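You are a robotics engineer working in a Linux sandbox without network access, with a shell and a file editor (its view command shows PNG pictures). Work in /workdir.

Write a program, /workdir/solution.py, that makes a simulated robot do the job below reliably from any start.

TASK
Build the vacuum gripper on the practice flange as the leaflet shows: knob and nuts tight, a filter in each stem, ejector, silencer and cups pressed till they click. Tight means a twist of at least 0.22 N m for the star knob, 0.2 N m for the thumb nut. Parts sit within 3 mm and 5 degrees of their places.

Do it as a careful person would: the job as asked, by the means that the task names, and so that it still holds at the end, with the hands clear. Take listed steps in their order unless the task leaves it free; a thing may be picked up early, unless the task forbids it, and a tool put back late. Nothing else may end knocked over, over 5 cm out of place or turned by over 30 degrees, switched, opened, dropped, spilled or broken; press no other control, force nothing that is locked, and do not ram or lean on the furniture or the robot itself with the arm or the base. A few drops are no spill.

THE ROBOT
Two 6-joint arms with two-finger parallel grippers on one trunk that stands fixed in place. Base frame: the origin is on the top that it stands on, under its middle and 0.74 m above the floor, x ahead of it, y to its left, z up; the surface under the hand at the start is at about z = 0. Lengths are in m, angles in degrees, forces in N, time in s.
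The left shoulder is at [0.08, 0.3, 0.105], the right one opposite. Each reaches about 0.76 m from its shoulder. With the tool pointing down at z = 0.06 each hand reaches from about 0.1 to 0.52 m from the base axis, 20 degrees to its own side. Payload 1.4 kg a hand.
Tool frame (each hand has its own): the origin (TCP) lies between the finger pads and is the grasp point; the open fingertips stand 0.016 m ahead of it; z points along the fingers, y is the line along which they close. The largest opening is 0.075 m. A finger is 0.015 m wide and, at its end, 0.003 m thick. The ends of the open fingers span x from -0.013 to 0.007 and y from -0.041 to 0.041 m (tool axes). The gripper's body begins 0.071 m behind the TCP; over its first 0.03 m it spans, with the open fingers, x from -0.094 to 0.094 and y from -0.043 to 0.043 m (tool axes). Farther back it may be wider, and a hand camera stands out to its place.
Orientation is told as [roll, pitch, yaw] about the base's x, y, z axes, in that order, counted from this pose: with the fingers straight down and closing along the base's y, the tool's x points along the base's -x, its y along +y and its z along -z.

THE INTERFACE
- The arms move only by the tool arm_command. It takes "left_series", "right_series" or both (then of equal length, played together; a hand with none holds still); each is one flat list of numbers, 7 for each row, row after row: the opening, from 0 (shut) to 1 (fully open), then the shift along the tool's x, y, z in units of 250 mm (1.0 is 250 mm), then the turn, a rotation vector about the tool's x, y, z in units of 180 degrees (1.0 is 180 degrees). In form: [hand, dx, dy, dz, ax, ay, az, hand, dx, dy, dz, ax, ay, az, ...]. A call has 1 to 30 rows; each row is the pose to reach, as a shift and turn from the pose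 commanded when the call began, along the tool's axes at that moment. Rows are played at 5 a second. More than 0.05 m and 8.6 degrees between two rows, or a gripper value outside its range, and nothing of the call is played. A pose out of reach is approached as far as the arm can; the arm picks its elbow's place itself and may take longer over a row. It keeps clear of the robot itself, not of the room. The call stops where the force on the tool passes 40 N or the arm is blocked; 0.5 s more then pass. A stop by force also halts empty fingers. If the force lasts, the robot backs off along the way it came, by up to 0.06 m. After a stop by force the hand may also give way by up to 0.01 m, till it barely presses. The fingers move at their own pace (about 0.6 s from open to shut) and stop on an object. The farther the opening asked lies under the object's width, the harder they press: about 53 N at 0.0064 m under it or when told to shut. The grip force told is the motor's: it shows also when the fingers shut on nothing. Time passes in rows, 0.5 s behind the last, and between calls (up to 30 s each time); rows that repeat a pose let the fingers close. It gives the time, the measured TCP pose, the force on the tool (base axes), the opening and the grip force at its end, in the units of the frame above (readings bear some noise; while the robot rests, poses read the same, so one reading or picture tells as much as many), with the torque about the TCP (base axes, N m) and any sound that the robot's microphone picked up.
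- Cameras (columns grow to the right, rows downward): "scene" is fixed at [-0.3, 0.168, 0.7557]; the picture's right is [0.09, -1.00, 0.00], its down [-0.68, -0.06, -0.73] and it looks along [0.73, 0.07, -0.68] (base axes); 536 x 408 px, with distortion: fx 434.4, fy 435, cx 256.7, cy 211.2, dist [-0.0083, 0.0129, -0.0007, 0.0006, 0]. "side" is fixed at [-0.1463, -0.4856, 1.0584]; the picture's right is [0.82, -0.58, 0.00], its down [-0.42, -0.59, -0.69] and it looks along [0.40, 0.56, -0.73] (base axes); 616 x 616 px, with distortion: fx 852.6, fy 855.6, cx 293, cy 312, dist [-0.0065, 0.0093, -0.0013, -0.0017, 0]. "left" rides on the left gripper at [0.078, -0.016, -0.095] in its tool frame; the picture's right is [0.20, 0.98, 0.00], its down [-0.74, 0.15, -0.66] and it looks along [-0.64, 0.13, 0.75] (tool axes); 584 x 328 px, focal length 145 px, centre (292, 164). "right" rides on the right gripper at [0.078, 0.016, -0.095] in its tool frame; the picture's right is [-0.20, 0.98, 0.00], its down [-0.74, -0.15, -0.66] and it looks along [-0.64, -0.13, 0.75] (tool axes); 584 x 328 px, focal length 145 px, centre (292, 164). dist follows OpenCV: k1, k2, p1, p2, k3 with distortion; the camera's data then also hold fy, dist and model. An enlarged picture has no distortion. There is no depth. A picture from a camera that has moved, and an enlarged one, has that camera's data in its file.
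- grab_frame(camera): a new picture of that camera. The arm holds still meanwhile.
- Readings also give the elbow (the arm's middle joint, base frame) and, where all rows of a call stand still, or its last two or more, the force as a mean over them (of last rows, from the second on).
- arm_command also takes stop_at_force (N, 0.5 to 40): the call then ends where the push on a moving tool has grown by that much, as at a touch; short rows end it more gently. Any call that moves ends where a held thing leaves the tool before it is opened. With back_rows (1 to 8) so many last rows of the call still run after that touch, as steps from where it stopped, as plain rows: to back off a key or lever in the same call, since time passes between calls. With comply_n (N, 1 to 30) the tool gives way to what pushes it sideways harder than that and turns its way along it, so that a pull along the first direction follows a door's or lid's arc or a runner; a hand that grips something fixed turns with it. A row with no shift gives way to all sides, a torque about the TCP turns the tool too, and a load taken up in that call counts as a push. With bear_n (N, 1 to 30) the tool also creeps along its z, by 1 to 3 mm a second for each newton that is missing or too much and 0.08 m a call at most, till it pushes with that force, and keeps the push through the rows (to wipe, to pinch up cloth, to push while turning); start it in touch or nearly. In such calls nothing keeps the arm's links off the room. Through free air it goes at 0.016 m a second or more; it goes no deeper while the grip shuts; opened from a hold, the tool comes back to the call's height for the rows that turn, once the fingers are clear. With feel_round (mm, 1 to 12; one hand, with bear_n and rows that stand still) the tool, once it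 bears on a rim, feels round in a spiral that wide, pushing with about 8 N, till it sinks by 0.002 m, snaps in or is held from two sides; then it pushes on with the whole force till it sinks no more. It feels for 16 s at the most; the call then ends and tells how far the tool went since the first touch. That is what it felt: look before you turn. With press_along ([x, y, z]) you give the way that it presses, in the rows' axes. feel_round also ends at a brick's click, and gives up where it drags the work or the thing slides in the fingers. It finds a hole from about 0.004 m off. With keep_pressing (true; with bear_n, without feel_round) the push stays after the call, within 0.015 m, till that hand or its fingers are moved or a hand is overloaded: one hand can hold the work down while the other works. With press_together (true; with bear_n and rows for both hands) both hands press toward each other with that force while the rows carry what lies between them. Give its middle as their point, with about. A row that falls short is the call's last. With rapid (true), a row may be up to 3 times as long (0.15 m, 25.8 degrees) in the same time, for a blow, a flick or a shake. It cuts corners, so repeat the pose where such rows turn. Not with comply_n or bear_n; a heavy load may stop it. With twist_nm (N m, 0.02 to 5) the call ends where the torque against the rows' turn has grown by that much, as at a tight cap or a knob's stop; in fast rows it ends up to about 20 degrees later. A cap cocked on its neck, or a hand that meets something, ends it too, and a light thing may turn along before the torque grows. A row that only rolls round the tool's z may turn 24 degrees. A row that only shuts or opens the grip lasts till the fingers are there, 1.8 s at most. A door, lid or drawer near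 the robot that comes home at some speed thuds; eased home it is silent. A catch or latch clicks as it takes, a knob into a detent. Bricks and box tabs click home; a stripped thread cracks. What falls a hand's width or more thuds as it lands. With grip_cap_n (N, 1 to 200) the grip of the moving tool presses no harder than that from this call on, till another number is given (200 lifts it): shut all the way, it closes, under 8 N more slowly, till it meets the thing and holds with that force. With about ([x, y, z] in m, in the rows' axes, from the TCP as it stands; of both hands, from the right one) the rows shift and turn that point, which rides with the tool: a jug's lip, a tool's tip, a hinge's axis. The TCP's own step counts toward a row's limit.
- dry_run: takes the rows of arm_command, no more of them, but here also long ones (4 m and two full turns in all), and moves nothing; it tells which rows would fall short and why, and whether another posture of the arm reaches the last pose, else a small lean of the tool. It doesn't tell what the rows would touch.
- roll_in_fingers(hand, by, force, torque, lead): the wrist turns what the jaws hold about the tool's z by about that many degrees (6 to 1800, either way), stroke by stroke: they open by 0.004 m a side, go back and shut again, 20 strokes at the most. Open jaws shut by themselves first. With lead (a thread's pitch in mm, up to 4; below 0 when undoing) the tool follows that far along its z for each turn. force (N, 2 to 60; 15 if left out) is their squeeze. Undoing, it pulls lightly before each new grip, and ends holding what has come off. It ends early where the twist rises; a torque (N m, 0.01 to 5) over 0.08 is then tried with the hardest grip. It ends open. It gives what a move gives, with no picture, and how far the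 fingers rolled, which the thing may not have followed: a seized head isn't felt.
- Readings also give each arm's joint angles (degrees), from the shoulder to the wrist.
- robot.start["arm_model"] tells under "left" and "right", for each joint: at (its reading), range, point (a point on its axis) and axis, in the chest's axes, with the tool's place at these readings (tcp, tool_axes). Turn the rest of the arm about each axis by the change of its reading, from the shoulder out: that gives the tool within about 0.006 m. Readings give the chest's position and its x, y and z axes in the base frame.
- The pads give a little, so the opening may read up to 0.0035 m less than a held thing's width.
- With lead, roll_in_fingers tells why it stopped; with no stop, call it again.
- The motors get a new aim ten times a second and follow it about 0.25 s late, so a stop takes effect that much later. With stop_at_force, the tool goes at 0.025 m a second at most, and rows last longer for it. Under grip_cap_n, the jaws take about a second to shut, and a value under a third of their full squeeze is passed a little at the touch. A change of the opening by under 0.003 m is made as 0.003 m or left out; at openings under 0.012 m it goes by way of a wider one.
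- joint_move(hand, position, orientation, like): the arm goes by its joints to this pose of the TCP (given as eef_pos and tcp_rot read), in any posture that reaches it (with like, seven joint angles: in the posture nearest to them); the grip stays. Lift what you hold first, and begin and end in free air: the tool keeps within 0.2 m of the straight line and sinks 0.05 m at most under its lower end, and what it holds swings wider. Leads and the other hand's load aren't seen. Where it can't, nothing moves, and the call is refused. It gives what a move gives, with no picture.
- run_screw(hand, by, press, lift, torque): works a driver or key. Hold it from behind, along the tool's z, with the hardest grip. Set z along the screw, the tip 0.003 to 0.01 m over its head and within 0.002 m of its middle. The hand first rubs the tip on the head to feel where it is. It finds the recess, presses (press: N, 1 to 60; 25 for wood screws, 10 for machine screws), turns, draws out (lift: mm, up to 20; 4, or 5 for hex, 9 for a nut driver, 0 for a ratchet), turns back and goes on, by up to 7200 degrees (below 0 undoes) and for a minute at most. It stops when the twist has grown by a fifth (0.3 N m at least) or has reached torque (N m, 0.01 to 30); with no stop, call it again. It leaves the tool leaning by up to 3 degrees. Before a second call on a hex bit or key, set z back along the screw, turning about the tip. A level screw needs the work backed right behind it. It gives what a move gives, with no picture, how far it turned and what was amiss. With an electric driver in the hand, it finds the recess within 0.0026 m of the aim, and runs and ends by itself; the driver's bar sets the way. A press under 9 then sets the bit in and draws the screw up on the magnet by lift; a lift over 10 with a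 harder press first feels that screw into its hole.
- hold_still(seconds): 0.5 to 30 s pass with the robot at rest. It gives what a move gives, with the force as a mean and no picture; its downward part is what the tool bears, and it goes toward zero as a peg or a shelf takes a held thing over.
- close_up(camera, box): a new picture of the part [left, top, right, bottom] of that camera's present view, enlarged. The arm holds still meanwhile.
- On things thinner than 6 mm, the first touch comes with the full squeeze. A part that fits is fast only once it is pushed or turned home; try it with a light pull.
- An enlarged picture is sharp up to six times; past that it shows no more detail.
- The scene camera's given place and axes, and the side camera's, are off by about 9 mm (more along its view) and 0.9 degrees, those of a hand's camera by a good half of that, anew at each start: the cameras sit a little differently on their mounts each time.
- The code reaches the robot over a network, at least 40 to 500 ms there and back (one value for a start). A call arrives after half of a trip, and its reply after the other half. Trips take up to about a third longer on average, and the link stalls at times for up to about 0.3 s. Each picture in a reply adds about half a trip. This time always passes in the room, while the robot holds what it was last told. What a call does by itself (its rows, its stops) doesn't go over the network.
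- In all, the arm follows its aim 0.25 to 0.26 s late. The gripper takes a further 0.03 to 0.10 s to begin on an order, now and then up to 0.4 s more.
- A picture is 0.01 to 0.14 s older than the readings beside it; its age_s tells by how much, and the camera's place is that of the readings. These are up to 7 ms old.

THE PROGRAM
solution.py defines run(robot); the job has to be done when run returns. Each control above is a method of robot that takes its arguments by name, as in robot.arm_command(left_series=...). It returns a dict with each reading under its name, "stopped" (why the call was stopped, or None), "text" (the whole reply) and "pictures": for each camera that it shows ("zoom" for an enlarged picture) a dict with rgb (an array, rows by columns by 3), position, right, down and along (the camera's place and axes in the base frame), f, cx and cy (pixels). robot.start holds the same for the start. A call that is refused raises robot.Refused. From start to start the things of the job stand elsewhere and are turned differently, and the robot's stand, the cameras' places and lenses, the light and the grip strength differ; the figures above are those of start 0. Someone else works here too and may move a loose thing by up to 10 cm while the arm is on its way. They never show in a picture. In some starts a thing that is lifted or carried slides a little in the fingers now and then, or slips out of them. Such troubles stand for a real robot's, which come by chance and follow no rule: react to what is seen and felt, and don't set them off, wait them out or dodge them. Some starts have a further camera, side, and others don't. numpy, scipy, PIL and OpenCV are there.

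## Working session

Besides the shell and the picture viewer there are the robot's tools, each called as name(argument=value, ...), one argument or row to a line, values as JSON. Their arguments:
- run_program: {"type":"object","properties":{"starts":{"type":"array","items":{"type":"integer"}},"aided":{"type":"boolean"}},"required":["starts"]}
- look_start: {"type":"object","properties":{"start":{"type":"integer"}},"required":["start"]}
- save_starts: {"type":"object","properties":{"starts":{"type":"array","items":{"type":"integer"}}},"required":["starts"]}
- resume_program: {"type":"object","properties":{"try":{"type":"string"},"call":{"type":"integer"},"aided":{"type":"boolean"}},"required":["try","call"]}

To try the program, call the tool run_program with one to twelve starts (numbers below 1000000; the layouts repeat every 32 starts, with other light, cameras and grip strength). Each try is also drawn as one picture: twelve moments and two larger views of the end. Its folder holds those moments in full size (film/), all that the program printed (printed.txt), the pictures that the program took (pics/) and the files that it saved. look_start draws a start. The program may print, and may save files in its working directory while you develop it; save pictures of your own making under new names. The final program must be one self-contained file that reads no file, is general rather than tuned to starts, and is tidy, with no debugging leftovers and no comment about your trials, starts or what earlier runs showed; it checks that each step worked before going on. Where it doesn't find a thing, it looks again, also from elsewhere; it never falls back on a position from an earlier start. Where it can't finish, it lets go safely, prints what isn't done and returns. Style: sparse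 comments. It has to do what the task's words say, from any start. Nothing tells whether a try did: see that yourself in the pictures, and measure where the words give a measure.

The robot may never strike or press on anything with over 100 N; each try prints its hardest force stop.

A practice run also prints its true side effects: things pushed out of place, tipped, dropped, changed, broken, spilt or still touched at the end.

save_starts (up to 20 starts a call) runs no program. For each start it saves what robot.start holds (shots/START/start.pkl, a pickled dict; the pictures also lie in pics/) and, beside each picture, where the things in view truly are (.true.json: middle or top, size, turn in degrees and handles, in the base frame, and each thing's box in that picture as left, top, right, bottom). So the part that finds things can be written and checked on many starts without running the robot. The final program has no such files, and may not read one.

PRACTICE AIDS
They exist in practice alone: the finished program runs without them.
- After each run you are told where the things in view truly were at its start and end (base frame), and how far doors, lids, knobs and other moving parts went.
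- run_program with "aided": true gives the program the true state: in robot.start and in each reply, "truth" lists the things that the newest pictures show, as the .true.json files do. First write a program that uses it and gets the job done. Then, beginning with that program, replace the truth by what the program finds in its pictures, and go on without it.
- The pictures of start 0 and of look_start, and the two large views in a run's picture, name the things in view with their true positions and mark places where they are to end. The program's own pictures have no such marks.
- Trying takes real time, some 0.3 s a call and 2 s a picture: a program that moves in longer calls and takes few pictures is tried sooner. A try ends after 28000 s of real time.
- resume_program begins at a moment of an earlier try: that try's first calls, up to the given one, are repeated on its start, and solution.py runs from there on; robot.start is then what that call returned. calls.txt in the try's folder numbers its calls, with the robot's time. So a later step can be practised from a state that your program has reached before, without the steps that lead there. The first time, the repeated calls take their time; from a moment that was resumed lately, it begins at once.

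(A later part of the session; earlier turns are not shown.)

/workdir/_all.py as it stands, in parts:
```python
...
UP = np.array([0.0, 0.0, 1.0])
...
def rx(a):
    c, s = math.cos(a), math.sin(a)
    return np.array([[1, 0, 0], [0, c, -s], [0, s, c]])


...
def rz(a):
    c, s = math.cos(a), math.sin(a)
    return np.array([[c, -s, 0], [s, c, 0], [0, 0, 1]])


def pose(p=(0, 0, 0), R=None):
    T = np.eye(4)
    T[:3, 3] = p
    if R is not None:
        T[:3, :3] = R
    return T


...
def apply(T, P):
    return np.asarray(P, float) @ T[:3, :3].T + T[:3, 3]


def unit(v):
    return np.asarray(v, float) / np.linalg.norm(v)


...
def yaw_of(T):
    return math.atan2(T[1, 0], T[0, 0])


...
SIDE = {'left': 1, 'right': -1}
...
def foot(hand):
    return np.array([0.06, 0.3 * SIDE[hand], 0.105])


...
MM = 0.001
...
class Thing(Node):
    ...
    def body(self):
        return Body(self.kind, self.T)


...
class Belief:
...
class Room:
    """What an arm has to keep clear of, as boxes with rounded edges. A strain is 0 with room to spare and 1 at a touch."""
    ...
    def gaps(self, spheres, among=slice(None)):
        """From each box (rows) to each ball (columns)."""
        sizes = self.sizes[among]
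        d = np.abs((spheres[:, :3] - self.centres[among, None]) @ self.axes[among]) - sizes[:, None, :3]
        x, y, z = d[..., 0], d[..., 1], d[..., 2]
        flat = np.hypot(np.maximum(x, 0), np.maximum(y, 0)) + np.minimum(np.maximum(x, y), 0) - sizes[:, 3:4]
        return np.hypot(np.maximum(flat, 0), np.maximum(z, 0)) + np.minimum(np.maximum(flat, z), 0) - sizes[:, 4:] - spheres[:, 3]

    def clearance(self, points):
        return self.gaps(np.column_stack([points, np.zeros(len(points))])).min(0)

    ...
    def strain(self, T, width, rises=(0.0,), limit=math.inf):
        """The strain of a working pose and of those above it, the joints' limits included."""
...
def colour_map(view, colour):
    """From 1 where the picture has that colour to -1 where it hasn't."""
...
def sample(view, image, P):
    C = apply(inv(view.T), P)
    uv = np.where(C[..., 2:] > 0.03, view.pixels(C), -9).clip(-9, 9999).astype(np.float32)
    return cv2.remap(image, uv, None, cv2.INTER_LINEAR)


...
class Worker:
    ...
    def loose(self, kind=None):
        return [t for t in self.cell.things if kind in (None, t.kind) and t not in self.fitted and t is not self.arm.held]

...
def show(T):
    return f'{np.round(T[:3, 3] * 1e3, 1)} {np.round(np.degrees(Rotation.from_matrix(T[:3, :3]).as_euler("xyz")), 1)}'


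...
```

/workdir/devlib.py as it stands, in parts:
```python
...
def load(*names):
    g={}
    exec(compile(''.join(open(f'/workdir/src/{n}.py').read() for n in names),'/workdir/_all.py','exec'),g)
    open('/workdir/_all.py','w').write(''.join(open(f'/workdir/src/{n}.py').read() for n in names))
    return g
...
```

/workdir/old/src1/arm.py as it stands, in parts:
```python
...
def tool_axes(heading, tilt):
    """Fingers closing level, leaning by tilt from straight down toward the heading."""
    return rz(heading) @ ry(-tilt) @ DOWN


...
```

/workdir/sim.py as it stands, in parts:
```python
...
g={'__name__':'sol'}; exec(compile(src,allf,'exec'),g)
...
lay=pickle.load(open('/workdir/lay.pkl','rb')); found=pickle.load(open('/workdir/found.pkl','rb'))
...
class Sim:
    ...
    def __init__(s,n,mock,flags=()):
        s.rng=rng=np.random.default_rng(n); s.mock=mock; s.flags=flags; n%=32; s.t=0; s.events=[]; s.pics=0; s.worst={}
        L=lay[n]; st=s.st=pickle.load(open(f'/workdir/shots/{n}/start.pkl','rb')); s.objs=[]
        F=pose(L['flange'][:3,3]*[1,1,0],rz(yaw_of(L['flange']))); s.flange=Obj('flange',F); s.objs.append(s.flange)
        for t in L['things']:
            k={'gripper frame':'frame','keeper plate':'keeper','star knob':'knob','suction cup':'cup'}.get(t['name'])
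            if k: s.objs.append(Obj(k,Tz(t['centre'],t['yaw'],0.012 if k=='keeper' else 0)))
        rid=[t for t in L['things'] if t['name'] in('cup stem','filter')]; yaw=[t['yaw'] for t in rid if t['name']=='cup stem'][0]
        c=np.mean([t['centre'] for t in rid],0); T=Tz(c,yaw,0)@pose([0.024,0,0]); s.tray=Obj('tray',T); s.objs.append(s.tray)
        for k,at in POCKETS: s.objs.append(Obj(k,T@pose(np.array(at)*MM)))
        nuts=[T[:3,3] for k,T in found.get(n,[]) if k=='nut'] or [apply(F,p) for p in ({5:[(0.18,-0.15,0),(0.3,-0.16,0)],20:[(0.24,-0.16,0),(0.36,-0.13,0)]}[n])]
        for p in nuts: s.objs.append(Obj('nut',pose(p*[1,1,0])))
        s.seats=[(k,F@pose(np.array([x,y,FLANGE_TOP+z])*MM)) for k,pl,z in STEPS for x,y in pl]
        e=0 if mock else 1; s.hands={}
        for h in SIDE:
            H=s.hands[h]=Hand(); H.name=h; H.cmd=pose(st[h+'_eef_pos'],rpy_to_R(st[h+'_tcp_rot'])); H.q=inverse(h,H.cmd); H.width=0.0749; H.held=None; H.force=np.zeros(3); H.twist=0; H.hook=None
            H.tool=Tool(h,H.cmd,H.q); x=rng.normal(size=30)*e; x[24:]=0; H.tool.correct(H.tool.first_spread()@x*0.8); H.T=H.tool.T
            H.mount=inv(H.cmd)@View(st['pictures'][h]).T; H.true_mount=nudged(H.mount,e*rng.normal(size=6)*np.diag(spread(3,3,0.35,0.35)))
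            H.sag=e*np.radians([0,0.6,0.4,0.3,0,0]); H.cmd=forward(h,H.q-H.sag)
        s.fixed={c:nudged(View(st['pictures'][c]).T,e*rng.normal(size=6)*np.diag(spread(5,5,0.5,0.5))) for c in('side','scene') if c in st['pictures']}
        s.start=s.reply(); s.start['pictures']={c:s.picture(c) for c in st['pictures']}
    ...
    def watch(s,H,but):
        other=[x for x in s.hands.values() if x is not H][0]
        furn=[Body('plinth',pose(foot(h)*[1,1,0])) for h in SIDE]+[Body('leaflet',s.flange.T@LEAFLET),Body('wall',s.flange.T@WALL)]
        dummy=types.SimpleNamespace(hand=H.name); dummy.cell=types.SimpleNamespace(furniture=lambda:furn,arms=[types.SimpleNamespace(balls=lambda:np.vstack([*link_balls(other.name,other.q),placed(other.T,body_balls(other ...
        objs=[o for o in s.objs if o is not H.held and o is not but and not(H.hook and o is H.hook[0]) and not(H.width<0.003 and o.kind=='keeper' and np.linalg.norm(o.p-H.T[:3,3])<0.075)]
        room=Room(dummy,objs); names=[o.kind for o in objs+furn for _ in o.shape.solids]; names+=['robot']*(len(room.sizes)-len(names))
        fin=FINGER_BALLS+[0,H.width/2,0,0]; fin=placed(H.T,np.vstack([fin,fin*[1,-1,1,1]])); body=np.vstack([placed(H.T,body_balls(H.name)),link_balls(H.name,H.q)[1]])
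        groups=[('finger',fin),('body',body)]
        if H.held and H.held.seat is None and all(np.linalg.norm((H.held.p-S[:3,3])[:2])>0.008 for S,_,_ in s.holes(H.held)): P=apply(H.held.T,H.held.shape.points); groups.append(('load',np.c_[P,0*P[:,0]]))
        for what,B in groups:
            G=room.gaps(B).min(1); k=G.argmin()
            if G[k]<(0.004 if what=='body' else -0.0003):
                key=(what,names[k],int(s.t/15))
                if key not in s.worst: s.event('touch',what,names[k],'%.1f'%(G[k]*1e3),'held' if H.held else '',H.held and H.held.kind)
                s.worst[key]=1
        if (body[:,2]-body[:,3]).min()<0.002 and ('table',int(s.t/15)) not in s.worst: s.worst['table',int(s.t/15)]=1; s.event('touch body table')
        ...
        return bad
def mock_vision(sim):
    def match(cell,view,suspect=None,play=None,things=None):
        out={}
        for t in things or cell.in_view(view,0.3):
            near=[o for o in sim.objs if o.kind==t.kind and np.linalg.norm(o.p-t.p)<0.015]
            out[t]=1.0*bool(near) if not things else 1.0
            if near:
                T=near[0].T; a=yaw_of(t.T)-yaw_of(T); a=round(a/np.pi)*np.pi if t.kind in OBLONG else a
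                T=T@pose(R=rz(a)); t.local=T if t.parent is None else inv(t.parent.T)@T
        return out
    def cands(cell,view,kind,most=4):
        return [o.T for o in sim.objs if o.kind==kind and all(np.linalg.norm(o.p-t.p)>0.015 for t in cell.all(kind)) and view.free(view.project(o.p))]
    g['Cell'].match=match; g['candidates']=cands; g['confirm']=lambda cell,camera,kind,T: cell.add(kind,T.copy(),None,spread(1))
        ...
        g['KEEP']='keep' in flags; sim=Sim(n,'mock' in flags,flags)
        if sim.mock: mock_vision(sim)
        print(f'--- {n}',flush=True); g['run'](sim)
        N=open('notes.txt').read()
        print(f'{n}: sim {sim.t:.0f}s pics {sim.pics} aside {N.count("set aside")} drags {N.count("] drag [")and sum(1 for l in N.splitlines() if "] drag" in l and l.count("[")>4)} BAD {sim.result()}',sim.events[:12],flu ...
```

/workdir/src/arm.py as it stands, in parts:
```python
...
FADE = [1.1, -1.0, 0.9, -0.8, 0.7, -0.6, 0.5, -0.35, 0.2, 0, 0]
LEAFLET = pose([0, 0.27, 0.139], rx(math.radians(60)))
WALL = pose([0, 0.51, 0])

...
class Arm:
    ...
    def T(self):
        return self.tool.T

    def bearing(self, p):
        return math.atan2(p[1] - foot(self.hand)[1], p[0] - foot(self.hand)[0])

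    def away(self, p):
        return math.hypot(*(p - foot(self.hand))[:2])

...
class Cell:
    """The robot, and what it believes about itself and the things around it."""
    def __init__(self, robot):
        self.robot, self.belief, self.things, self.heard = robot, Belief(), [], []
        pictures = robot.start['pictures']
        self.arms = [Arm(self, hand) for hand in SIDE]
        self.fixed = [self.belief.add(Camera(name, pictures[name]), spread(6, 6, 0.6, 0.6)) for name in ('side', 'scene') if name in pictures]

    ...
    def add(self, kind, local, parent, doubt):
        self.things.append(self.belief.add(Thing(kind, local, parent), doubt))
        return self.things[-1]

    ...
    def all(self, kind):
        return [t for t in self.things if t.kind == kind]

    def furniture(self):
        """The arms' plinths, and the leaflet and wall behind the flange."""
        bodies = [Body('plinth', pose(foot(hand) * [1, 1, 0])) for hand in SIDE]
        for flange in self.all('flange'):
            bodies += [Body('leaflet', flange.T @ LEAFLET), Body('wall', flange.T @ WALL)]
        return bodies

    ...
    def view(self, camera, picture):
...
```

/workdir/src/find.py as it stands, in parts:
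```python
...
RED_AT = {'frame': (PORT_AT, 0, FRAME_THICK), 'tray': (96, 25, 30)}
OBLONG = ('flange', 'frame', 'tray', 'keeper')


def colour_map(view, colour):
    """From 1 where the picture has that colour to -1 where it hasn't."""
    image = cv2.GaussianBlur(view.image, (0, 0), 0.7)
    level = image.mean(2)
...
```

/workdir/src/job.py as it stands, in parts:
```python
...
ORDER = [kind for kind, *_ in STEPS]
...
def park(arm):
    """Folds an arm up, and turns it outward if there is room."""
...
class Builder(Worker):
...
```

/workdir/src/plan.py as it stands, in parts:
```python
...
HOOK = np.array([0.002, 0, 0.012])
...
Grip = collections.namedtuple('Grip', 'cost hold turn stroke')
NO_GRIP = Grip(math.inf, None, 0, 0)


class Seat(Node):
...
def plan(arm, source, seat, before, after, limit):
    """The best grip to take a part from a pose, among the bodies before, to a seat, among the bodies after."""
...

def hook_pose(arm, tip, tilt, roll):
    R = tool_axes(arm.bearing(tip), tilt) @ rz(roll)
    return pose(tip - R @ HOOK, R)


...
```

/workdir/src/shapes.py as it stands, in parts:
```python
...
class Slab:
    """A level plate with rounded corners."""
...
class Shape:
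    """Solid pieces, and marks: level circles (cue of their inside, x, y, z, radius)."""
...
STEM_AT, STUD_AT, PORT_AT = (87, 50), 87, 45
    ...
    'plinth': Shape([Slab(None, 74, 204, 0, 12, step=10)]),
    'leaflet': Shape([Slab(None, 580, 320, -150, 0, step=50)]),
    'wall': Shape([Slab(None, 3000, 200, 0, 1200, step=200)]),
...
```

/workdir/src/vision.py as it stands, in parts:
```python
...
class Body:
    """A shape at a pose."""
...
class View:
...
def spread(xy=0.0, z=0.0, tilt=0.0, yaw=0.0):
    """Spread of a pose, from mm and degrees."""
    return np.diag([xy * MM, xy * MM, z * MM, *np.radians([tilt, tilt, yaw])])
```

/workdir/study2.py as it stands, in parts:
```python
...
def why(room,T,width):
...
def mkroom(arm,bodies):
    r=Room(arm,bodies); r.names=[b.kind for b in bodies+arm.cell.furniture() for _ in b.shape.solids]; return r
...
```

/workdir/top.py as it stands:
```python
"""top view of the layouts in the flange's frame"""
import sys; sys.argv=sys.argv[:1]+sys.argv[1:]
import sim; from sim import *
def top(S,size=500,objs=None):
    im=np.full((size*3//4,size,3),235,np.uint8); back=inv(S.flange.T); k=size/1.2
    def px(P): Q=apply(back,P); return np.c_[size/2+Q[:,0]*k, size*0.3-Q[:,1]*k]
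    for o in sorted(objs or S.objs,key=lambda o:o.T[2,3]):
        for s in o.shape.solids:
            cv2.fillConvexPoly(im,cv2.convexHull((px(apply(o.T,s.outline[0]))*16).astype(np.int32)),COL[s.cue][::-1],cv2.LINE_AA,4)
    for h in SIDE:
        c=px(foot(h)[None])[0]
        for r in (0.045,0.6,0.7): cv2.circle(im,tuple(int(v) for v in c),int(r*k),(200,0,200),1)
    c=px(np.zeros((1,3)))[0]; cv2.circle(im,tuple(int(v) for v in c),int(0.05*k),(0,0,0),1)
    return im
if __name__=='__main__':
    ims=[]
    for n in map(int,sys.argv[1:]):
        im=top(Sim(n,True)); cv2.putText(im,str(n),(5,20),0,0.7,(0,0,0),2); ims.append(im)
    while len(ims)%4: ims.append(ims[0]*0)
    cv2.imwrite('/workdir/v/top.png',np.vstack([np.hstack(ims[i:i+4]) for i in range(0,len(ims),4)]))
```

View /workdir/v/a.png

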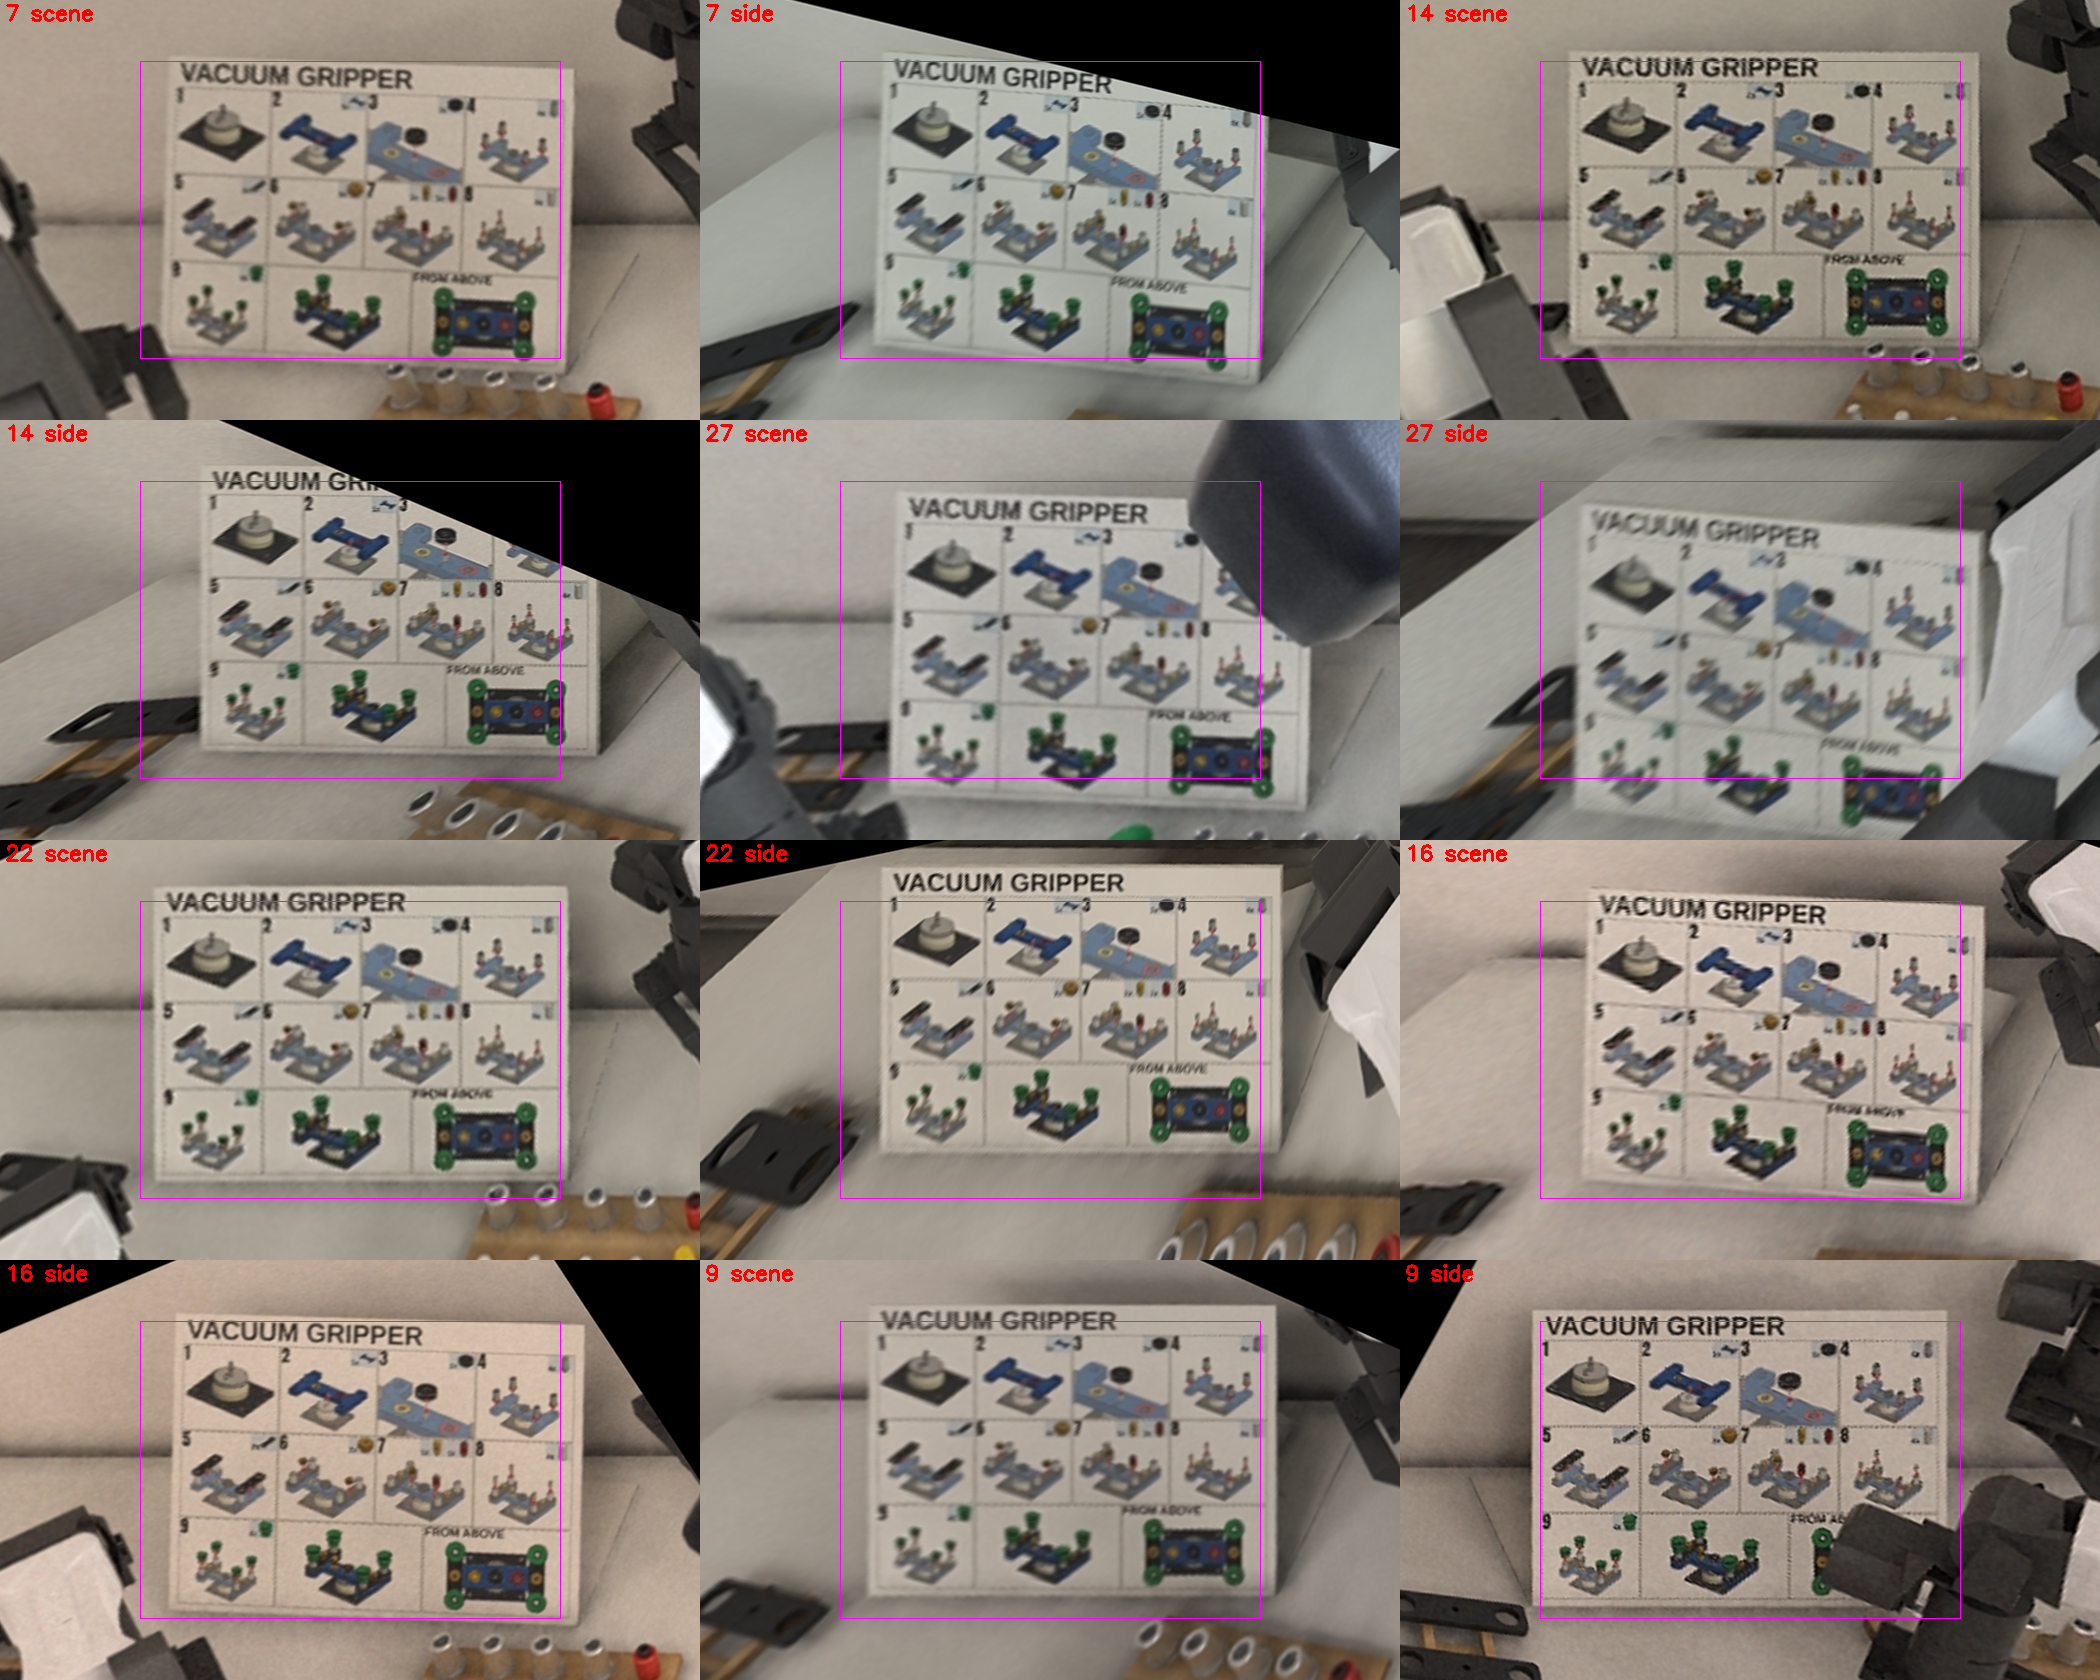

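```bash
cd /workdir; cat > leaf2.py <<'E'
from sim import *
PRINT = {'green': [(83, -80), (166, -80), (83, -131), (166, -131), (-40, -69), (-61, -86), (7, -88), (-11, -106), (-113, -64)],
         'blue': [(-77, 84), (-54, 76), (-31, 68), (110, -105), (136,-105)], 'dark': [(-183, 69), (-122, 62), (-150, 52), (55, 80)]}
def find(v,F,z=0.139,tilt=60):
    x,y,a=(m.ravel() for m in np.meshgrid(np.arange(-0.12,0.12,0.003),np.arange(0.22,0.37,0.003),np.radians(np.arange(-9,9.1,1))))
    sc=0; n=0
    for colour,pts in PRINT.items():
        Q=np.c_[np.array(pts)*MM,np.zeros(len(pts))]@rx(math.radians(tilt)).T
        c,s=np.cos(a)[:,None],np.sin(a)[:,None]
        P=apply(F,np.dstack([x[:,None]+c*Q[:,0]-s*Q[:,1],y[:,None]+s*Q[:,0]+c*Q[:,1],z+Q[:,2]+0*c]))
        M=cv2.GaussianBlur(colour_map(v,colour),(0,0),1)*0.5+0.5
        sc=sc+np.concatenate([sample(v,M,P[i:i+20000]) for i in range(0,len(P),20000)]).sum(1); n+=len(pts)
    k=sc.argmax(); return x[k]*1e3,y[k]*1e3,np.degrees(a[k]),sc[k]/n
if __name__=='__main__':
  for n in range(32):
    L=lay[n]; st=pickle.load(open(f'/workdir/shots/{n}/start.pkl','rb')); F=pose(L['flange'][:3,3]*[1,1,0],rz(yaw_of(L['flange']))); out=[]
    for c in ('scene','side'):
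        if c not in st['pictures']: continue
        v=View(st['pictures'][c]); 
        if c in L['cams']: v.T=L['cams'][c]
        out.append(c+'*'*(c not in L['cams'])+' %4.0f %4.0f %3.0f  %.2f'%find(v,F))
    print(n,' | '.join(out))
E
python3 leaf2.py
```

```text
0 scene    9  286  -1  0.64 | side    9  289  -1  0.65
1 scene   -6  292   0  0.47 | side   -6  289  -1  0.71
2 scene  -21  280  -2  0.34 | side  -24  277  -3  0.85
3 scene    3  283  -3  0.24 | side    6  280  -4  0.85
4 scene   -9  271   0  0.53 | side   -9  277   0  0.62
5 scene    3  286  -2  0.30 | side   24  271  -2  0.43
6 scene   -3  289   0  0.77 | side   -3  292   0  0.57
7 scene   21  262  -5  0.61 | side   24  265  -5  0.68
8 scene    9  289  -1  0.54 | side    0  286  -2  0.65
9 scene    9  289  -1  0.60 | side    0  286  -2  0.68
10 scene    0  274   0  0.56 | side   -3  274   0  0.58
11 scene    6  289   0  0.70 | side   15  286  -1  0.73
12 scene  -51  286   0  0.47 | side  -54  283  -1  0.78
13 scene   30  283  -1  0.67 | side   33  283  -2  0.65
14 scene   18  289  -1  0.70 | side   24  289  -1  0.76
15 scene   36  271  -2  0.51 | side   18  268  -1  0.63
16 scene   27  274  -3  0.60 | side   27  271  -4  0.81
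17 scene   84  286  -1  0.64 | side   84  283   0  0.54
18 scene    9  295   0  0.66 | side   12  295  -1  0.70
19 scene   33  277   0  0.57 | side   36  280   0  0.85
20 scene   78  292  -1  0.69 | side   69  295   1  0.24
21 scene   33  283   0  0.57 | side   30  280   0  0.82
22 scene    3  289   0  0.62 | side    6  292   0  0.69
23 scene   -9  277  -1  0.35 | side  -12  274  -2  0.78
24 scene   21  286   0  0.38 | side   18  283   0  0.78
25 scene   30  277   0  0.73 | side   30  277  -1  0.75
26 scene    0  289  -1  0.58 | side    0  292   0  0.71
27 scene   69  241  -4  0.56 | side   69  247  -3  0.34
28 scene   21  280   2  0.60 | side   24  277   1  0.72
29 scene    6  289   0  0.69 | side    6  292  -1  0.57
30 scene  -51  289  -1  0.20 | side  -54  289  -1  0.84
31 scene   72  259   4  0.60 | side   69  256   3  0.86
```

```bash
cd /workdir; python3 - <<'E'
s=open('src/shapes.py').read()
s=s.replace("'leaflet': Shape([Slab(None, 580, 320, -150, 0, step=50)]),","'leaflet': Shape([Slab(None, 428, 305, -200, 0, step=50)]),")
open('src/shapes.py','w').write(s)

s=open('src/arm.py').read()
s=s.replace("LEAFLET = pose([0, 0.27, 0.139], rx(math.radians(60)))\n","LEAFLET = pose([0, 0, 0.139], rx(math.radians(60)))\n")
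s=s.replace("""        self.robot, self.belief, self.things, self.heard = robot, Belief(), [], []
""","""        self.robot, self.belief, self.things, self.heard = robot, Belief(), [], []
        self.leaflets = [pose([x, 0.26, 0]) for x in (-0.06, 0.09)]
""")
s=s.replace("""        \"\"\"The arms' plinths, and the leaflet and wall behind the flange.\"\"\"""","""        \"\"\"The arms' plinths, the wall behind the flange, and the leaflet wherever it may stand.\"\"\"""")
s=s.replace("""bodies += [Body('leaflet', flange.T @ LEAFLET), Body('wall', flange.T @ WALL)]""","""bodies += [Body('wall', flange.T @ WALL)] + [Body('leaflet', flange.T @ T @ LEAFLET) for T in self.leaflets]""")
open('src/arm.py','w').write(s)

s=open('src/find.py').read()
s=s.replace("""OBLONG = ('flange', 'frame', 'tray', 'keeper')
""","""OBLONG = ('flange', 'frame', 'tray', 'keeper')

# Coloured patches on the leaflet, in mm from its middle.
PRINT = {'green': [(83, -80), (166, -80), (83, -131), (166, -131), (-40, -69), (-61, -86), (7, -88), (-11, -106), (-113, -64)],
         'blue': [(-77, 84), (-54, 76), (-31, 68), (110, -105), (136, -105)], 'dark': [(-183, 69), (-122, 62), (-150, 52), (55, 80)]}
""")
s+='''

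def find_leaflet(view, flange):
    """How well the leaflet's print fits the view, and the pose in the flange's frame at which it does."""
    shifts = np.mgrid[-0.12:0.14:0.004, 0.2:0.34:0.004, 0:1].reshape(3, -1, 1).transpose(1, 2, 0)
    maps = {colour: cv2.GaussianBlur((colour_map(view, colour) + 1) / 2 * ~view.blocked, (0, 0), 1) for colour in PRINT}
    best = 0.0, None
    for yaw in np.radians(np.arange(-8, 9)):
        turned = pose(R=rz(yaw)) @ LEAFLET
        score = np.hstack([sample(view, maps[colour], apply(flange.T, shifts + apply(turned, np.pad(points, ((0, 0), (0, 1))) * MM)))
                           for colour, points in PRINT.items()]).mean(1)
        if score.max() > best[0]:
            best = score.max(), pose(shifts[score.argmax(), 0], rz(yaw))
    return best
'''
open('src/find.py','w').write(s)

s=open('src/plan.py').read()
i=s.index('def hook_pose')
s=s[:i]+'''def hook_pose(arm, tip, slew, tilt, roll):
    R = tool_axes(arm.bearing(tip) + slew, tilt) @ rz(roll)
    return pose(tip - R @ HOOK, R)


def hook_point(arm, keeper):
    """Where shut fingertips catch a keeper: low in its nearer hole."""
    hole = min((apply(keeper.T, [0, s * STEM_AT[1] * MM, 0]) for s in (-1, 1)), key=arm.away)
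    return hole + 0.004 * rz(arm.bearing(hole))[:, 0] - 0.001 * UP


def drag_path(arm, keeper, veer, bend, stop):
    """Places of the fingertips, which sink to the table, veer aside for a stretch and then head for the arm's foot,
    and of the keeper's middle, which trails them."""
    tips, middles = [hook_point(arm, keeper)], [keeper.p * [1, 1, 0]]
    while arm.away(tips[-1]) > stop or len(tips) < 9:
        tip = (tips[-1] - 0.02 * rz(arm.bearing(tips[-1]) + veer * (0.02 * len(tips) < bend))[:, 0]) * [1, 1, 0]
        middles.append(tip + 0.06 * unit(middles[-1] - tip))
        tips.append(tip + max(0.0005, tips[-1][2] - 0.007) * UP)
    return np.array(tips), np.array(middles)


def eased(arm, start, tip, slew, tilt, roll):
    """The hand straightens up as it comes nearer."""
    return hook_pose(arm, tip, slew, max(min(tilt, 0.5), tilt - 1.75 * (arm.away(start) - arm.away(tip))), roll)


def plan_drag(arm, keeper, seat, now, then):
    """The path and the hand's angles by which a far keeper can be drawn to where it can be taken to its seat from."""
    start, room = hook_point(arm, keeper), Room(arm, now)
    holds = []
    for slew, roll in itertools.product(np.radians([0, -12, 12, -24, 24]), np.radians([-60, 60, -45, 45, -75, 75, -25, 25])):
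        options = [(room.strain(hook_pose(arm, start, slew, tilt, roll), 0, (0, 0.024), 1), tilt) for tilt in np.radians(np.arange(28, 67, 1.5))]
        cost, tilt = min((2 * strain + tilt if strain < 1 else math.inf, tilt) for strain, tilt in options)
        if cost < math.inf:
            holds.append((cost + 0.5 * abs(slew) + 0.3 * abs(abs(roll) - 1.05), slew, tilt, roll))
    outward, paths = unit((start - keeper.p) * [1, 1, 0]), []
    for veer, bend, stop in itertools.product(np.radians(np.arange(-60, 61, 12)), (0.11, 0.21), (0.46, 0.4, 0.34)):
        tips, middles = drag_path(arm, keeper, veer, bend, stop)
        swept = np.vstack([tips[3:], middles[3:], 2 * middles[3:] - tips[3:]]) * [1, 1, 0] + 0.005 * UP
        margin = room.clearance(swept).min()
        if margin > 0.027 and (tips[1] - start) @ outward > 0.003:
            paths.append((0.3 * abs(veer) + 0.02 * len(tips) - 20 * min(margin, 0.05), len(paths), tips, middles))
    for limit in (0.5, 0.75, 0.95):
        for *_, tips, middles in sorted(paths):
            x, y, _ = tips[-1] - middles[-1]
            for _, *angles in sorted(holds)[:8]:
                if all(room.strain(eased(arm, start, tip, *angles), 0) < limit for tip in tips[2::2]):
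                    if plan(arm, pose(middles[-1], rz(math.atan2(x, -y))), seat, then, then, 0.6).cost < math.inf:
                        return Drag(tips, middles[-1], angles)
                    break
    return None
'''
s=s.replace("""NO_GRIP = Grip(math.inf, None, 0, 0)
""","""NO_GRIP = Grip(math.inf, None, 0, 0)
Drag = collections.namedtuple('Drag', 'tips end angles')
""")
open('src/plan.py','w').write(s)

s=open('sim.py').read()
s=s.replace("furn=[Body('plinth',pose(foot(h)*[1,1,0])) for h in SIDE]+[Body('leaflet',s.flange.T@LEAFLET),","furn=[Body('plinth',pose(foot(h)*[1,1,0])) for h in SIDE]+[Body('leaflet',s.flange.T@s.leaflet@LEAFLET),")
s=s.replace("        e=0 if mock else 1; s.hands={}","        s.leaflet=pickle.load(open('/workdir/leaf.pkl','rb'))[n]\n        e=0 if mock else 1; s.hands={}")
s=s.replace("def mock_vision(sim):\n","def mock_vision(sim):\n")
s=s.replace("        if sim.mock: mock_vision(sim)\n","        if sim.mock: mock_vision(sim)\n        g['find_leaflet']=lambda view,flange:(0.9,sim.leaflet)\n")
open('sim.py','w').write(s)
E
cat > leaf2.py <<'E'
from sim import *
out={}
for n in range(32):
    L=lay[n]; st=pickle.load(open(f'/workdir/shots/{n}/start.pkl','rb')); F=pose(L['flange'][:3,3]*[1,1,0],rz(yaw_of(L['flange']))); r=[]; t0=time.time()
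    for c in ('scene','side'):
        if c not in st['pictures']: continue
        v=View(st['pictures'][c]); v.T=L['cams'][c]; r.append(find_leaflet(v,types.SimpleNamespace(T=F)))
    sc,out[n]=max(r,key=lambda x:x[0]); print(n,'%.2f'%sc,show(out[n]),'%.2f'%(time.time()-t0),end=' | ')
pickle.dump(out,open('leaf.pkl','wb'))
E
python3 leaf2.py
cat > study.py <<'E'
import sim; from sim import *
import sys
g['note']=lambda *a:None
def setup(n):
    S=Sim(n,True); mock_vision(S); g['KEEP']=False
    os.makedirs('/tmp/s/x',exist_ok=True); os.chdir('/tmp/s/x'); g['SPY']=g['Spy'](S)
    cell=Cell(g['SPY']); fl=cell.add('flange',S.flange.T,None,spread(1)); B=Builder(cell,fl); cell.leaflets=[S.leaflet]
    park(next(a for a in cell.arms if a is not B.arm))
    for o in S.objs[1:]: cell.add(o.kind,o.T,None,spread(1))
    return S,cell,B
def fit(B,upto):
    for s in B.seats:
        if ORDER.index(s.kind)<=ORDER.index(upto) and not s.part:
            t=B.loose(s.kind)[0]; t.local=s.T; s.part=t; B.fitted.append(t)
if __name__=='__main__':
  for n in map(int,sys.argv[1:]):
    S,cell,B=setup(n); arm=B.arm; seat=B.seats[6]; out=[]
    ks=sorted(B.loose('keeper'),key=lambda t:arm.away(t.p)); t0=time.time()
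    for stage in ('knob','stem'):
        fit(B,stage)
        for i,k in enumerate(ks):
            bodies=[t.body() for t in cell.things if t not in ks[:i+1]]
            gr=plan(arm,k.T,seat,bodies,bodies,0.7)
            d=plan_drag(arm,k,seat,bodies,bodies) if gr.cost==math.inf else None
            out.append(f"{stage[0]}{i}: "+(f'{np.degrees(d.angles).round().astype(int)} {len(d.tips)}' if d else 'grip' if gr.cost<9 else 'NONE').ljust(17))
    print('%2d'%n,[round(arm.away(k.p)*1e3) for k in ks],' | '.join(out),'%.0fs'%(time.time()-t0),flush=True)
E
export OMP_NUM_THREADS=1; (python3 study.py $(seq 0 15) > /tmp/a.txt 2>&1 &) ; python3 study.py $(seq 16 31) > /tmp/b.txt 2>&1; sleep 15; echo; cat /tmp/a.txt /tmp/b.txt | cut -c1-300
```

```text
0 0.64 [  8. 284.   0.] [ 0.  0. -1.] 0.19 | 1 0.71 [ -4. 288.   0.] [ 0.  0. -1.] 0.18 | 2 0.83 [-24. 276.   0.] [ 0.  0. -3.] 0.18 | 3 0.83 [  8. 280.   0.] [ 0.  0. -4.] 0.18 | 4 0.64 [ -8. 276.   0.] [0. 0. 0.] 0.18 | 5 0.42 [ 24. 272.   0.] [ 0.  0. -2.] 0.19 | 6 0.77 [ -4. 288.   0.] [ 0.  0. -1.] 0.18 | 7 0.66 [ 24. 264.   0.] [ 0.  0. -5.] 0.18 | 8 0.65 [  0. 288.   0.] [ 0.  0. -1.] 0.18 | 9 0.68 [  0. 288.   0.] [ 0.  0. -1.] 0.17 | 10 0.58 [ -4. 276.   0.] [0. 0. 0.] 0.18 | 11 0.72 [ 12. 288.   0.] [ 0.  0. -1.] 0.18 | 12 0.76 [-52. 280.   0.] [ 0.  0. -1.] 0.18 | 13 0.66 [ 32. 280.   0.] [ 0.  0. -2.] 0.21 | 14 0.74 [ 24. 288.   0.] [ 0.  0. -1.] 0.24 | 15 0.62 [ 16. 268.   0.] [ 0.  0. -1.] 0.18 | 16 0.78 [ 24. 272.   0.] [ 0.  0. -4.] 0.18 | 17 0.63 [ 84. 284.   0.] [ 0.  0. -1.] 0.18 | 18 0.70 [ 12. 296.   0.] [0. 0. 0.] 0.18 | 19 0.85 [ 36. 280.   0.] [0. 0. 0.] 0.17 | 20 0.67 [ 80. 292.   0.] [ 0.  0. -1.] 0.18 | 21 0.83 [ 28. 280.   0.] [0. 0. 0.] 0.18 | 22 0.69 [  8. 292.   0.] [0. 0. 0.] 0.18 | 23 0.79 [-12.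 276.   0.] [ 0.  0. -2.] 0.18 | 24 0.77 [ 16. 284.   0.] [ 0.  0. -1.] 0.18 | 25 0.74 [ 28. 276.   0.] [0. 0. 0.] 0.18 | 26 0.71 [  0. 292.   0.] [0. 0. 0.] 0.18 | 27 0.55 [ 68. 240.   0.] [ 0.  0. -4.] 0.18 | 28 0.71 [ 24. 280.   0.] [0. 0. 2.] 0.18 | 29 0.67 [  4. 288.   0.] [0. 0. 0.] 0.17 | 30 0.86 [-56. 288.   0.] [ 0.  0. -1.] 0.17 | 31 0.84 [ 68. 256.   0.] [0. 0. 3.] 0.17 | 
 0 [707, 748] k0: [  0  44 -75] 13  | k1: NONE              | s0: NONE              | s1: NONE              4s
 1 [613, 677] k0: NONE              | k1: NONE              | s0: NONE              | s1: NONE              3s
 2 [630, 678] k0: NONE              | k1: NONE              | s0: NONE              | s1: NONE              3s
 3 [378, 437] k0: grip              | k1: grip              | s0: grip              | s1: grip              0s
 4 [580, 628] k0: NONE              | k1: NONE              | s0: NONE              | s1: NONE              3s
 5 [355, 415] k0: grip              | k1: grip              | s0: grip              | s1: grip              0s
 6 [477, 508] k0: grip              | k1: grip              | s0: grip              | s1: grip              0s
 7 [689, 751] k0: NONE              | k1: NONE              | s0: NONE              | s1: NONE              2s
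 8 [649, 696] k0: [ 12  30 -75] 11  | k1: NONE              | s0: NONE              | s1: NONE              4s
 9 [706, 743] k0: [  0  44 -75] 14  | k1: NONE              | s0: NONE              | s1: NONE              4s
10 [610, 659] k0: NONE              | k1: [  0  40 -45] 13  | s0: NONE              | s1: [  0  40 -45] 13  3s
11 [558, 589] k0: [-24  28 -60] 12  | k1: grip              | s0: [-12  28 -75] 9   | s1: grip              2s
12 [613, 662] k0: NONE              | k1: NONE              | s0: NONE              | s1: NONE              3s
13 [683, 704] k0: [  0  37 -75] 11  | k1: [  0  43 -75] 14  | s0: [ 0 40 60] 12     | s1: NONE              5s
14 [715, 769] k0: NONE              | k1: NONE              | s0: NONE              | s1: NONE              1s
15 [684, 742] k0: NONE              | k1: NONE              | s0: NONE              | s1: NONE              2s
16 [706, 752] k0: [  0  44 -75] 14  | k1: NONE              | s0: NONE              | s1: NONE              3s
17 [641, 650] k0: grip              | k1: [  0  30 -75] 14  | s0: grip              | s1: NONE              2s
18 [698, 748] k0: NONE              | k1: NONE              | s0: NONE              | s1: NONE              2s
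19 [604, 638] k0: [-24  28 -75] 15  | k1: NONE              | s0: NONE              | s1: NONE              3s
20 [611, 674] k0: NONE              | k1: NONE              | s0: NONE              | s1: NONE              3s
21 [580, 631] k0: NONE              | k1: NONE              | s0: NONE              | s1: NONE              3s
22 [718, 760] k0: [  0  48 -75] 15  | k1: NONE              | s0: NONE              | s1: NONE              2s
23 [648, 699] k0: NONE              | k1: NONE              | s0: NONE              | s1: NONE              2s
24 [665, 723] k0: NONE              | k1: NONE              | s0: NONE              | s1: NONE              2s
25 [663, 729] k0: NONE              | k1: NONE              | s0: NONE              | s1: NONE              2s
26 [643, 707] k0: NONE              | k1: NONE              | s0: NONE              | s1: NONE              2s
27 [722, 774] k0: NONE              | k1: NONE              | s0: NONE              | s1: NONE              1s
28 [656, 693] k0: [  0  32 -75] 10  | k1: [  0  42 -75] 13  | s0: [  0  36 -60] 11  | s1: NONE              5s
29 [605, 669] k0: NONE              | k1: NONE              | s0: NONE              | s1: NONE              4s
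30 [730, 759] k0: [  0  49 -75] 15  | k1: [ 12  55 -75] 18  | s0: [  0  52 -60] 16  | s1: NONE              3s
31 [641, 647] k0: grip              | k1: [  0  30 -75] 14  | s0: grip              | s1: [ 0 34 45] 14     2s
```

```bash
cd /workdir; cat > study3.py <<'E'
from study2 import *
import top
for n in map(int,sys.argv[1:]):
    S,cell,B=setup(n); arm=B.arm; seat=B.seats[6]
    ks=sorted(B.loose('keeper'),key=lambda t:arm.away(t.p))
    fit(B,'knob')
    for i,keeper in enumerate(ks):
        now=[t.body() for t in cell.things if t not in ks[:i+1]]
        room=mkroom(arm,now); start=hook_point(arm,keeper); holds=[]
        for slew, roll in itertools.product(np.radians([0, -12, 12, -24, 24]), np.radians([-60, 60, -45, 45, -75, 75, -25, 25])):
            options = [(room.strain(hook_pose(arm, start, slew, tilt, roll), 0, (0, 0.024), 1), tilt) for tilt in np.radians(np.arange(28, 67, 1.5))]
            cost, tilt = min((2 * strain + tilt if strain < 1 else math.inf, tilt) for strain, tilt in options)
            if cost < math.inf: holds.append((cost + 0.5 * abs(slew) + 0.3 * abs(abs(roll) - 1.05), slew, tilt, roll))
        outward=unit((start - keeper.p) * [1, 1, 0]); print(n,i,'holds',len(holds),[np.degrees(h[1:]).round().tolist() for h in sorted(holds)[:3]])
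        for veer in np.radians(np.arange(-60, 61, 12)):
            tips, middles = drag_path(arm, keeper, veer, 0.21, 0.46)
            swept = np.vstack([tips[3:], middles[3:], 2 * middles[3:] - tips[3:]]) * [1, 1, 0] + 0.005 * UP
            G=room.gaps(np.c_[swept,0*swept[:,0]]).min(1); x,y,_=tips[-1]-middles[-1]
            if (tips[1]-start)@outward>-0.003 and G.min()>0: print('   ',round(np.degrees(veer)),'margin %.0f'%(G.min()*1e3),room.names[G.argmin()],'out %.0f'%((tips[1]-start)@outward*1e3),
              holds and collections.Counter(why(room,eased(arm,start,t,*sorted(holds)[0][1:]),0) for t in tips[2::2]), '%.2f'%plan(arm, pose(middles[-1], rz(math.atan2(x, -y))), seat, now, now, 0.6).cost)
E
python3 study3.py 0 1 4 14
```

```text
0 0 holds 38 [[0.0, 48.0, -60.0], [0.0, 48.0, 60.0], [0.0, 44.0, -75.0]]
    -60 margin 22 keeper out -2 Counter({'ok': 8}) 0.38
    -48 margin 29 keeper out 2 Counter({'ok': 7}) 0.38
    -36 margin 35 keeper out 6 Counter({'ok': 6}) 0.38
    -24 margin 40 keeper out 10 Counter({'ok': 4, 'cam-frame': 2}) 0.38
    -12 margin 44 keeper out 13 Counter({'ok': 3, 'cam-frame': 2}) 1.02
    0 margin 38 frame out 16 Counter({'cam-frame': 3, 'ok': 1, 'fin-frame': 1}) inf
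    12 margin 32 flange out 18 Counter({'cam-frame': 2, 'ok': 1, 'palm-frame': 1, 'fin-frame': 1}) inf
    24 margin 6 flange out 19 Counter({'cam-frame': 2, 'fin-frame': 2, 'ok': 1, 'palm-frame': 1}) inf
    60 margin 3 flange out 18 Counter({'ok': 3, 'fin-frame': 3, 'palm-frame': 2}) inf
0 1 holds 20 [[0.0, 58.0, -60.0], [12.0, 56.0, -60.0], [-12.0, 54.0, 75.0]]
    -48 margin 64 frame out -0 Counter({'ok': 6, 'cam-frame': 2}) 0.37
    -36 margin 55 frame out 4 Counter({'ok': 4, 'cam-frame': 3}) 0.46
    -24 margin 44 frame out 8 Counter({'cam-frame': 4, 'ok': 2, 'fin-frame': 1}) inf
    -12 margin 39 frame out 12 Counter({'cam-frame': 3, 'ok': 2, 'fin-frame': 1}) inf
    0 margin 28 flange out 15 Counter({'ok': 2, 'cam-frame': 2, 'palm-frame': 1, 'fin-frame': 1}) inf
    12 margin 9 flange out 17 Counter({'ok': 3, 'fin-frame': 2, 'palm-frame': 1}) inf
    36 margin 0 flange out 20 Counter({'ok': 3, 'palm-frame': 2, 'fin-frame': 2}) inf
    48 margin 3 flange out 20 Counter({'ok': 4, 'palm-frame': 2, 'fin-frame': 2}) inf
    60 margin 2 leaflet out 19 Counter({'ok': 5, 'palm-frame': 3, 'palm-knob': 1}) inf
1 0 holds 30 [[0.0, 30.0, -60.0], [0.0, 28.0, -75.0], [12.0, 28.0, -60.0]]
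    -24 margin 25 keeper out -1 Counter({'fin-frame': 2, 'ok': 1, 'palm-frame': 1}) inf
    -12 margin 22 flange out 3 Counter({'fin-frame': 2, 'ok': 1, 'palm-frame': 1}) inf
    0 margin 1 flange out 7 Counter({'fin-frame': 3, 'ok': 1}) inf
    36 margin 14 flange out 17 Counter({'fin-frame': 2, 'palm-frame': 1, 'palm-knob': 1}) inf
    48 margin 27 flange out 19 Counter({'palm-frame': 3, 'fin-frame': 2}) inf
    60 margin 16 tray out 20 Counter({'palm-frame': 4, 'ok': 2}) inf
1 1 holds 36 [[0.0, 44.0, -60.0], [0.0, 44.0, 60.0], [0.0, 43.0, -75.0]]
    -24 margin 38 frame out -2 Counter({'ok': 3, 'palm-frame': 1, 'fin-frame': 1}) inf
    -12 margin 17 flange out 2 Counter({'ok': 2, 'fin-frame': 2, 'palm-frame': 1}) inf
    0 margin 5 flange out 6 Counter({'fin-frame': 3, 'ok': 1, 'palm-frame': 1}) inf
    24 margin 17 flange out 13 Counter({'palm-frame': 2, 'ok': 1, 'fin-frame': 1, 'palm-knob': 1}) inf
    36 margin 34 flange out 16 Counter({'palm-frame': 3, 'ok': 2, 'palm-knob': 1}) inf
    48 margin 24 tray out 18 Counter({'ok': 6, 'palm-knob': 1}) inf
    60 margin 8 tray out 20 Counter({'ok': 7, 'palm-knob': 1}) inf
4 0 holds 24 [[-12.0, 28.0, -60.0], [-24.0, 28.0, -75.0], [-12.0, 28.0, -75.0]]
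    -48 margin 23 keeper out -2 Counter({'ok': 4}) 0.64
    -36 margin 29 keeper out 2 Counter({'ok': 4}) inf
    -24 margin 35 keeper out 7 Counter({'ok': 2, 'fin-frame': 2}) inf
    -12 margin 10 flange out 10 Counter({'fin-frame': 2, 'palm-frame': 1, 'ok': 1}) inf
    48 margin 10 flange out 20 Counter({'fin-frame': 4}) inf
    60 margin 32 flange out 19 Counter({'fin-frame': 2, 'palm-frame': 1, 'palm-knob': 1}) inf
4 1 holds 30 [[0.0, 32.0, -45.0], [-12.0, 34.0, -60.0], [-12.0, 31.0, -75.0]]
    -36 margin 42 frame out 1 Counter({'ok': 2, 'cam-knob': 1, 'fin-frame': 1}) inf
    -24 margin 36 flange out 5 Counter({'fin-frame': 2, 'ok': 1, 'palm-frame': 1}) inf
    -12 margin 10 flange out 9 Counter({'fin-frame': 3, 'ok': 1}) inf
    24 margin 11 flange out 18 Counter({'fin-frame': 2, 'palm-frame': 1, 'palm-knob': 1}) inf
    36 margin 32 flange out 19 Counter({'palm-frame': 2, 'fin-frame': 1, 'palm-knob': 1}) inf
    48 margin 43 flange out 20 Counter({'palm-frame': 2, 'ok': 2, 'cam-frame': 1}) inf
    60 margin 36 leaflet out 20 Counter({'ok': 4, 'palm-frame': 2}) inf
14 0 holds 31 [[0.0, 50.0, -60.0], [0.0, 50.0, 60.0], [0.0, 49.0, -75.0]]
    -36 margin 27 keeper out 0 Counter({'ok': 3, 'cam-frame': 3, 'fin-frame': 1}) inf
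    -24 margin 33 keeper out 5 Counter({'ok': 2, 'cam-frame': 2, 'palm-frame': 1, 'fin-frame': 1}) inf
    -12 margin 26 flange out 9 Counter({'ok': 3, 'fin-frame': 2, 'palm-frame': 1}) inf
    0 margin 0 flange out 12 Counter({'fin-frame': 3, 'ok': 2, 'palm-frame': 1}) inf
    36 margin 15 flange out 19 Counter({'palm-frame': 4, 'ok': 2, 'fin-frame': 1}) inf
    48 margin 24 leaflet out 20 Counter({'ok': 6, 'palm-frame': 1}) inf
14 1 holds 0 []
    -36 margin 32 flange out -1 [] inf
    -24 margin 30 flange out 3 [] inf
    -12 margin 2 flange out 7 [] inf
```

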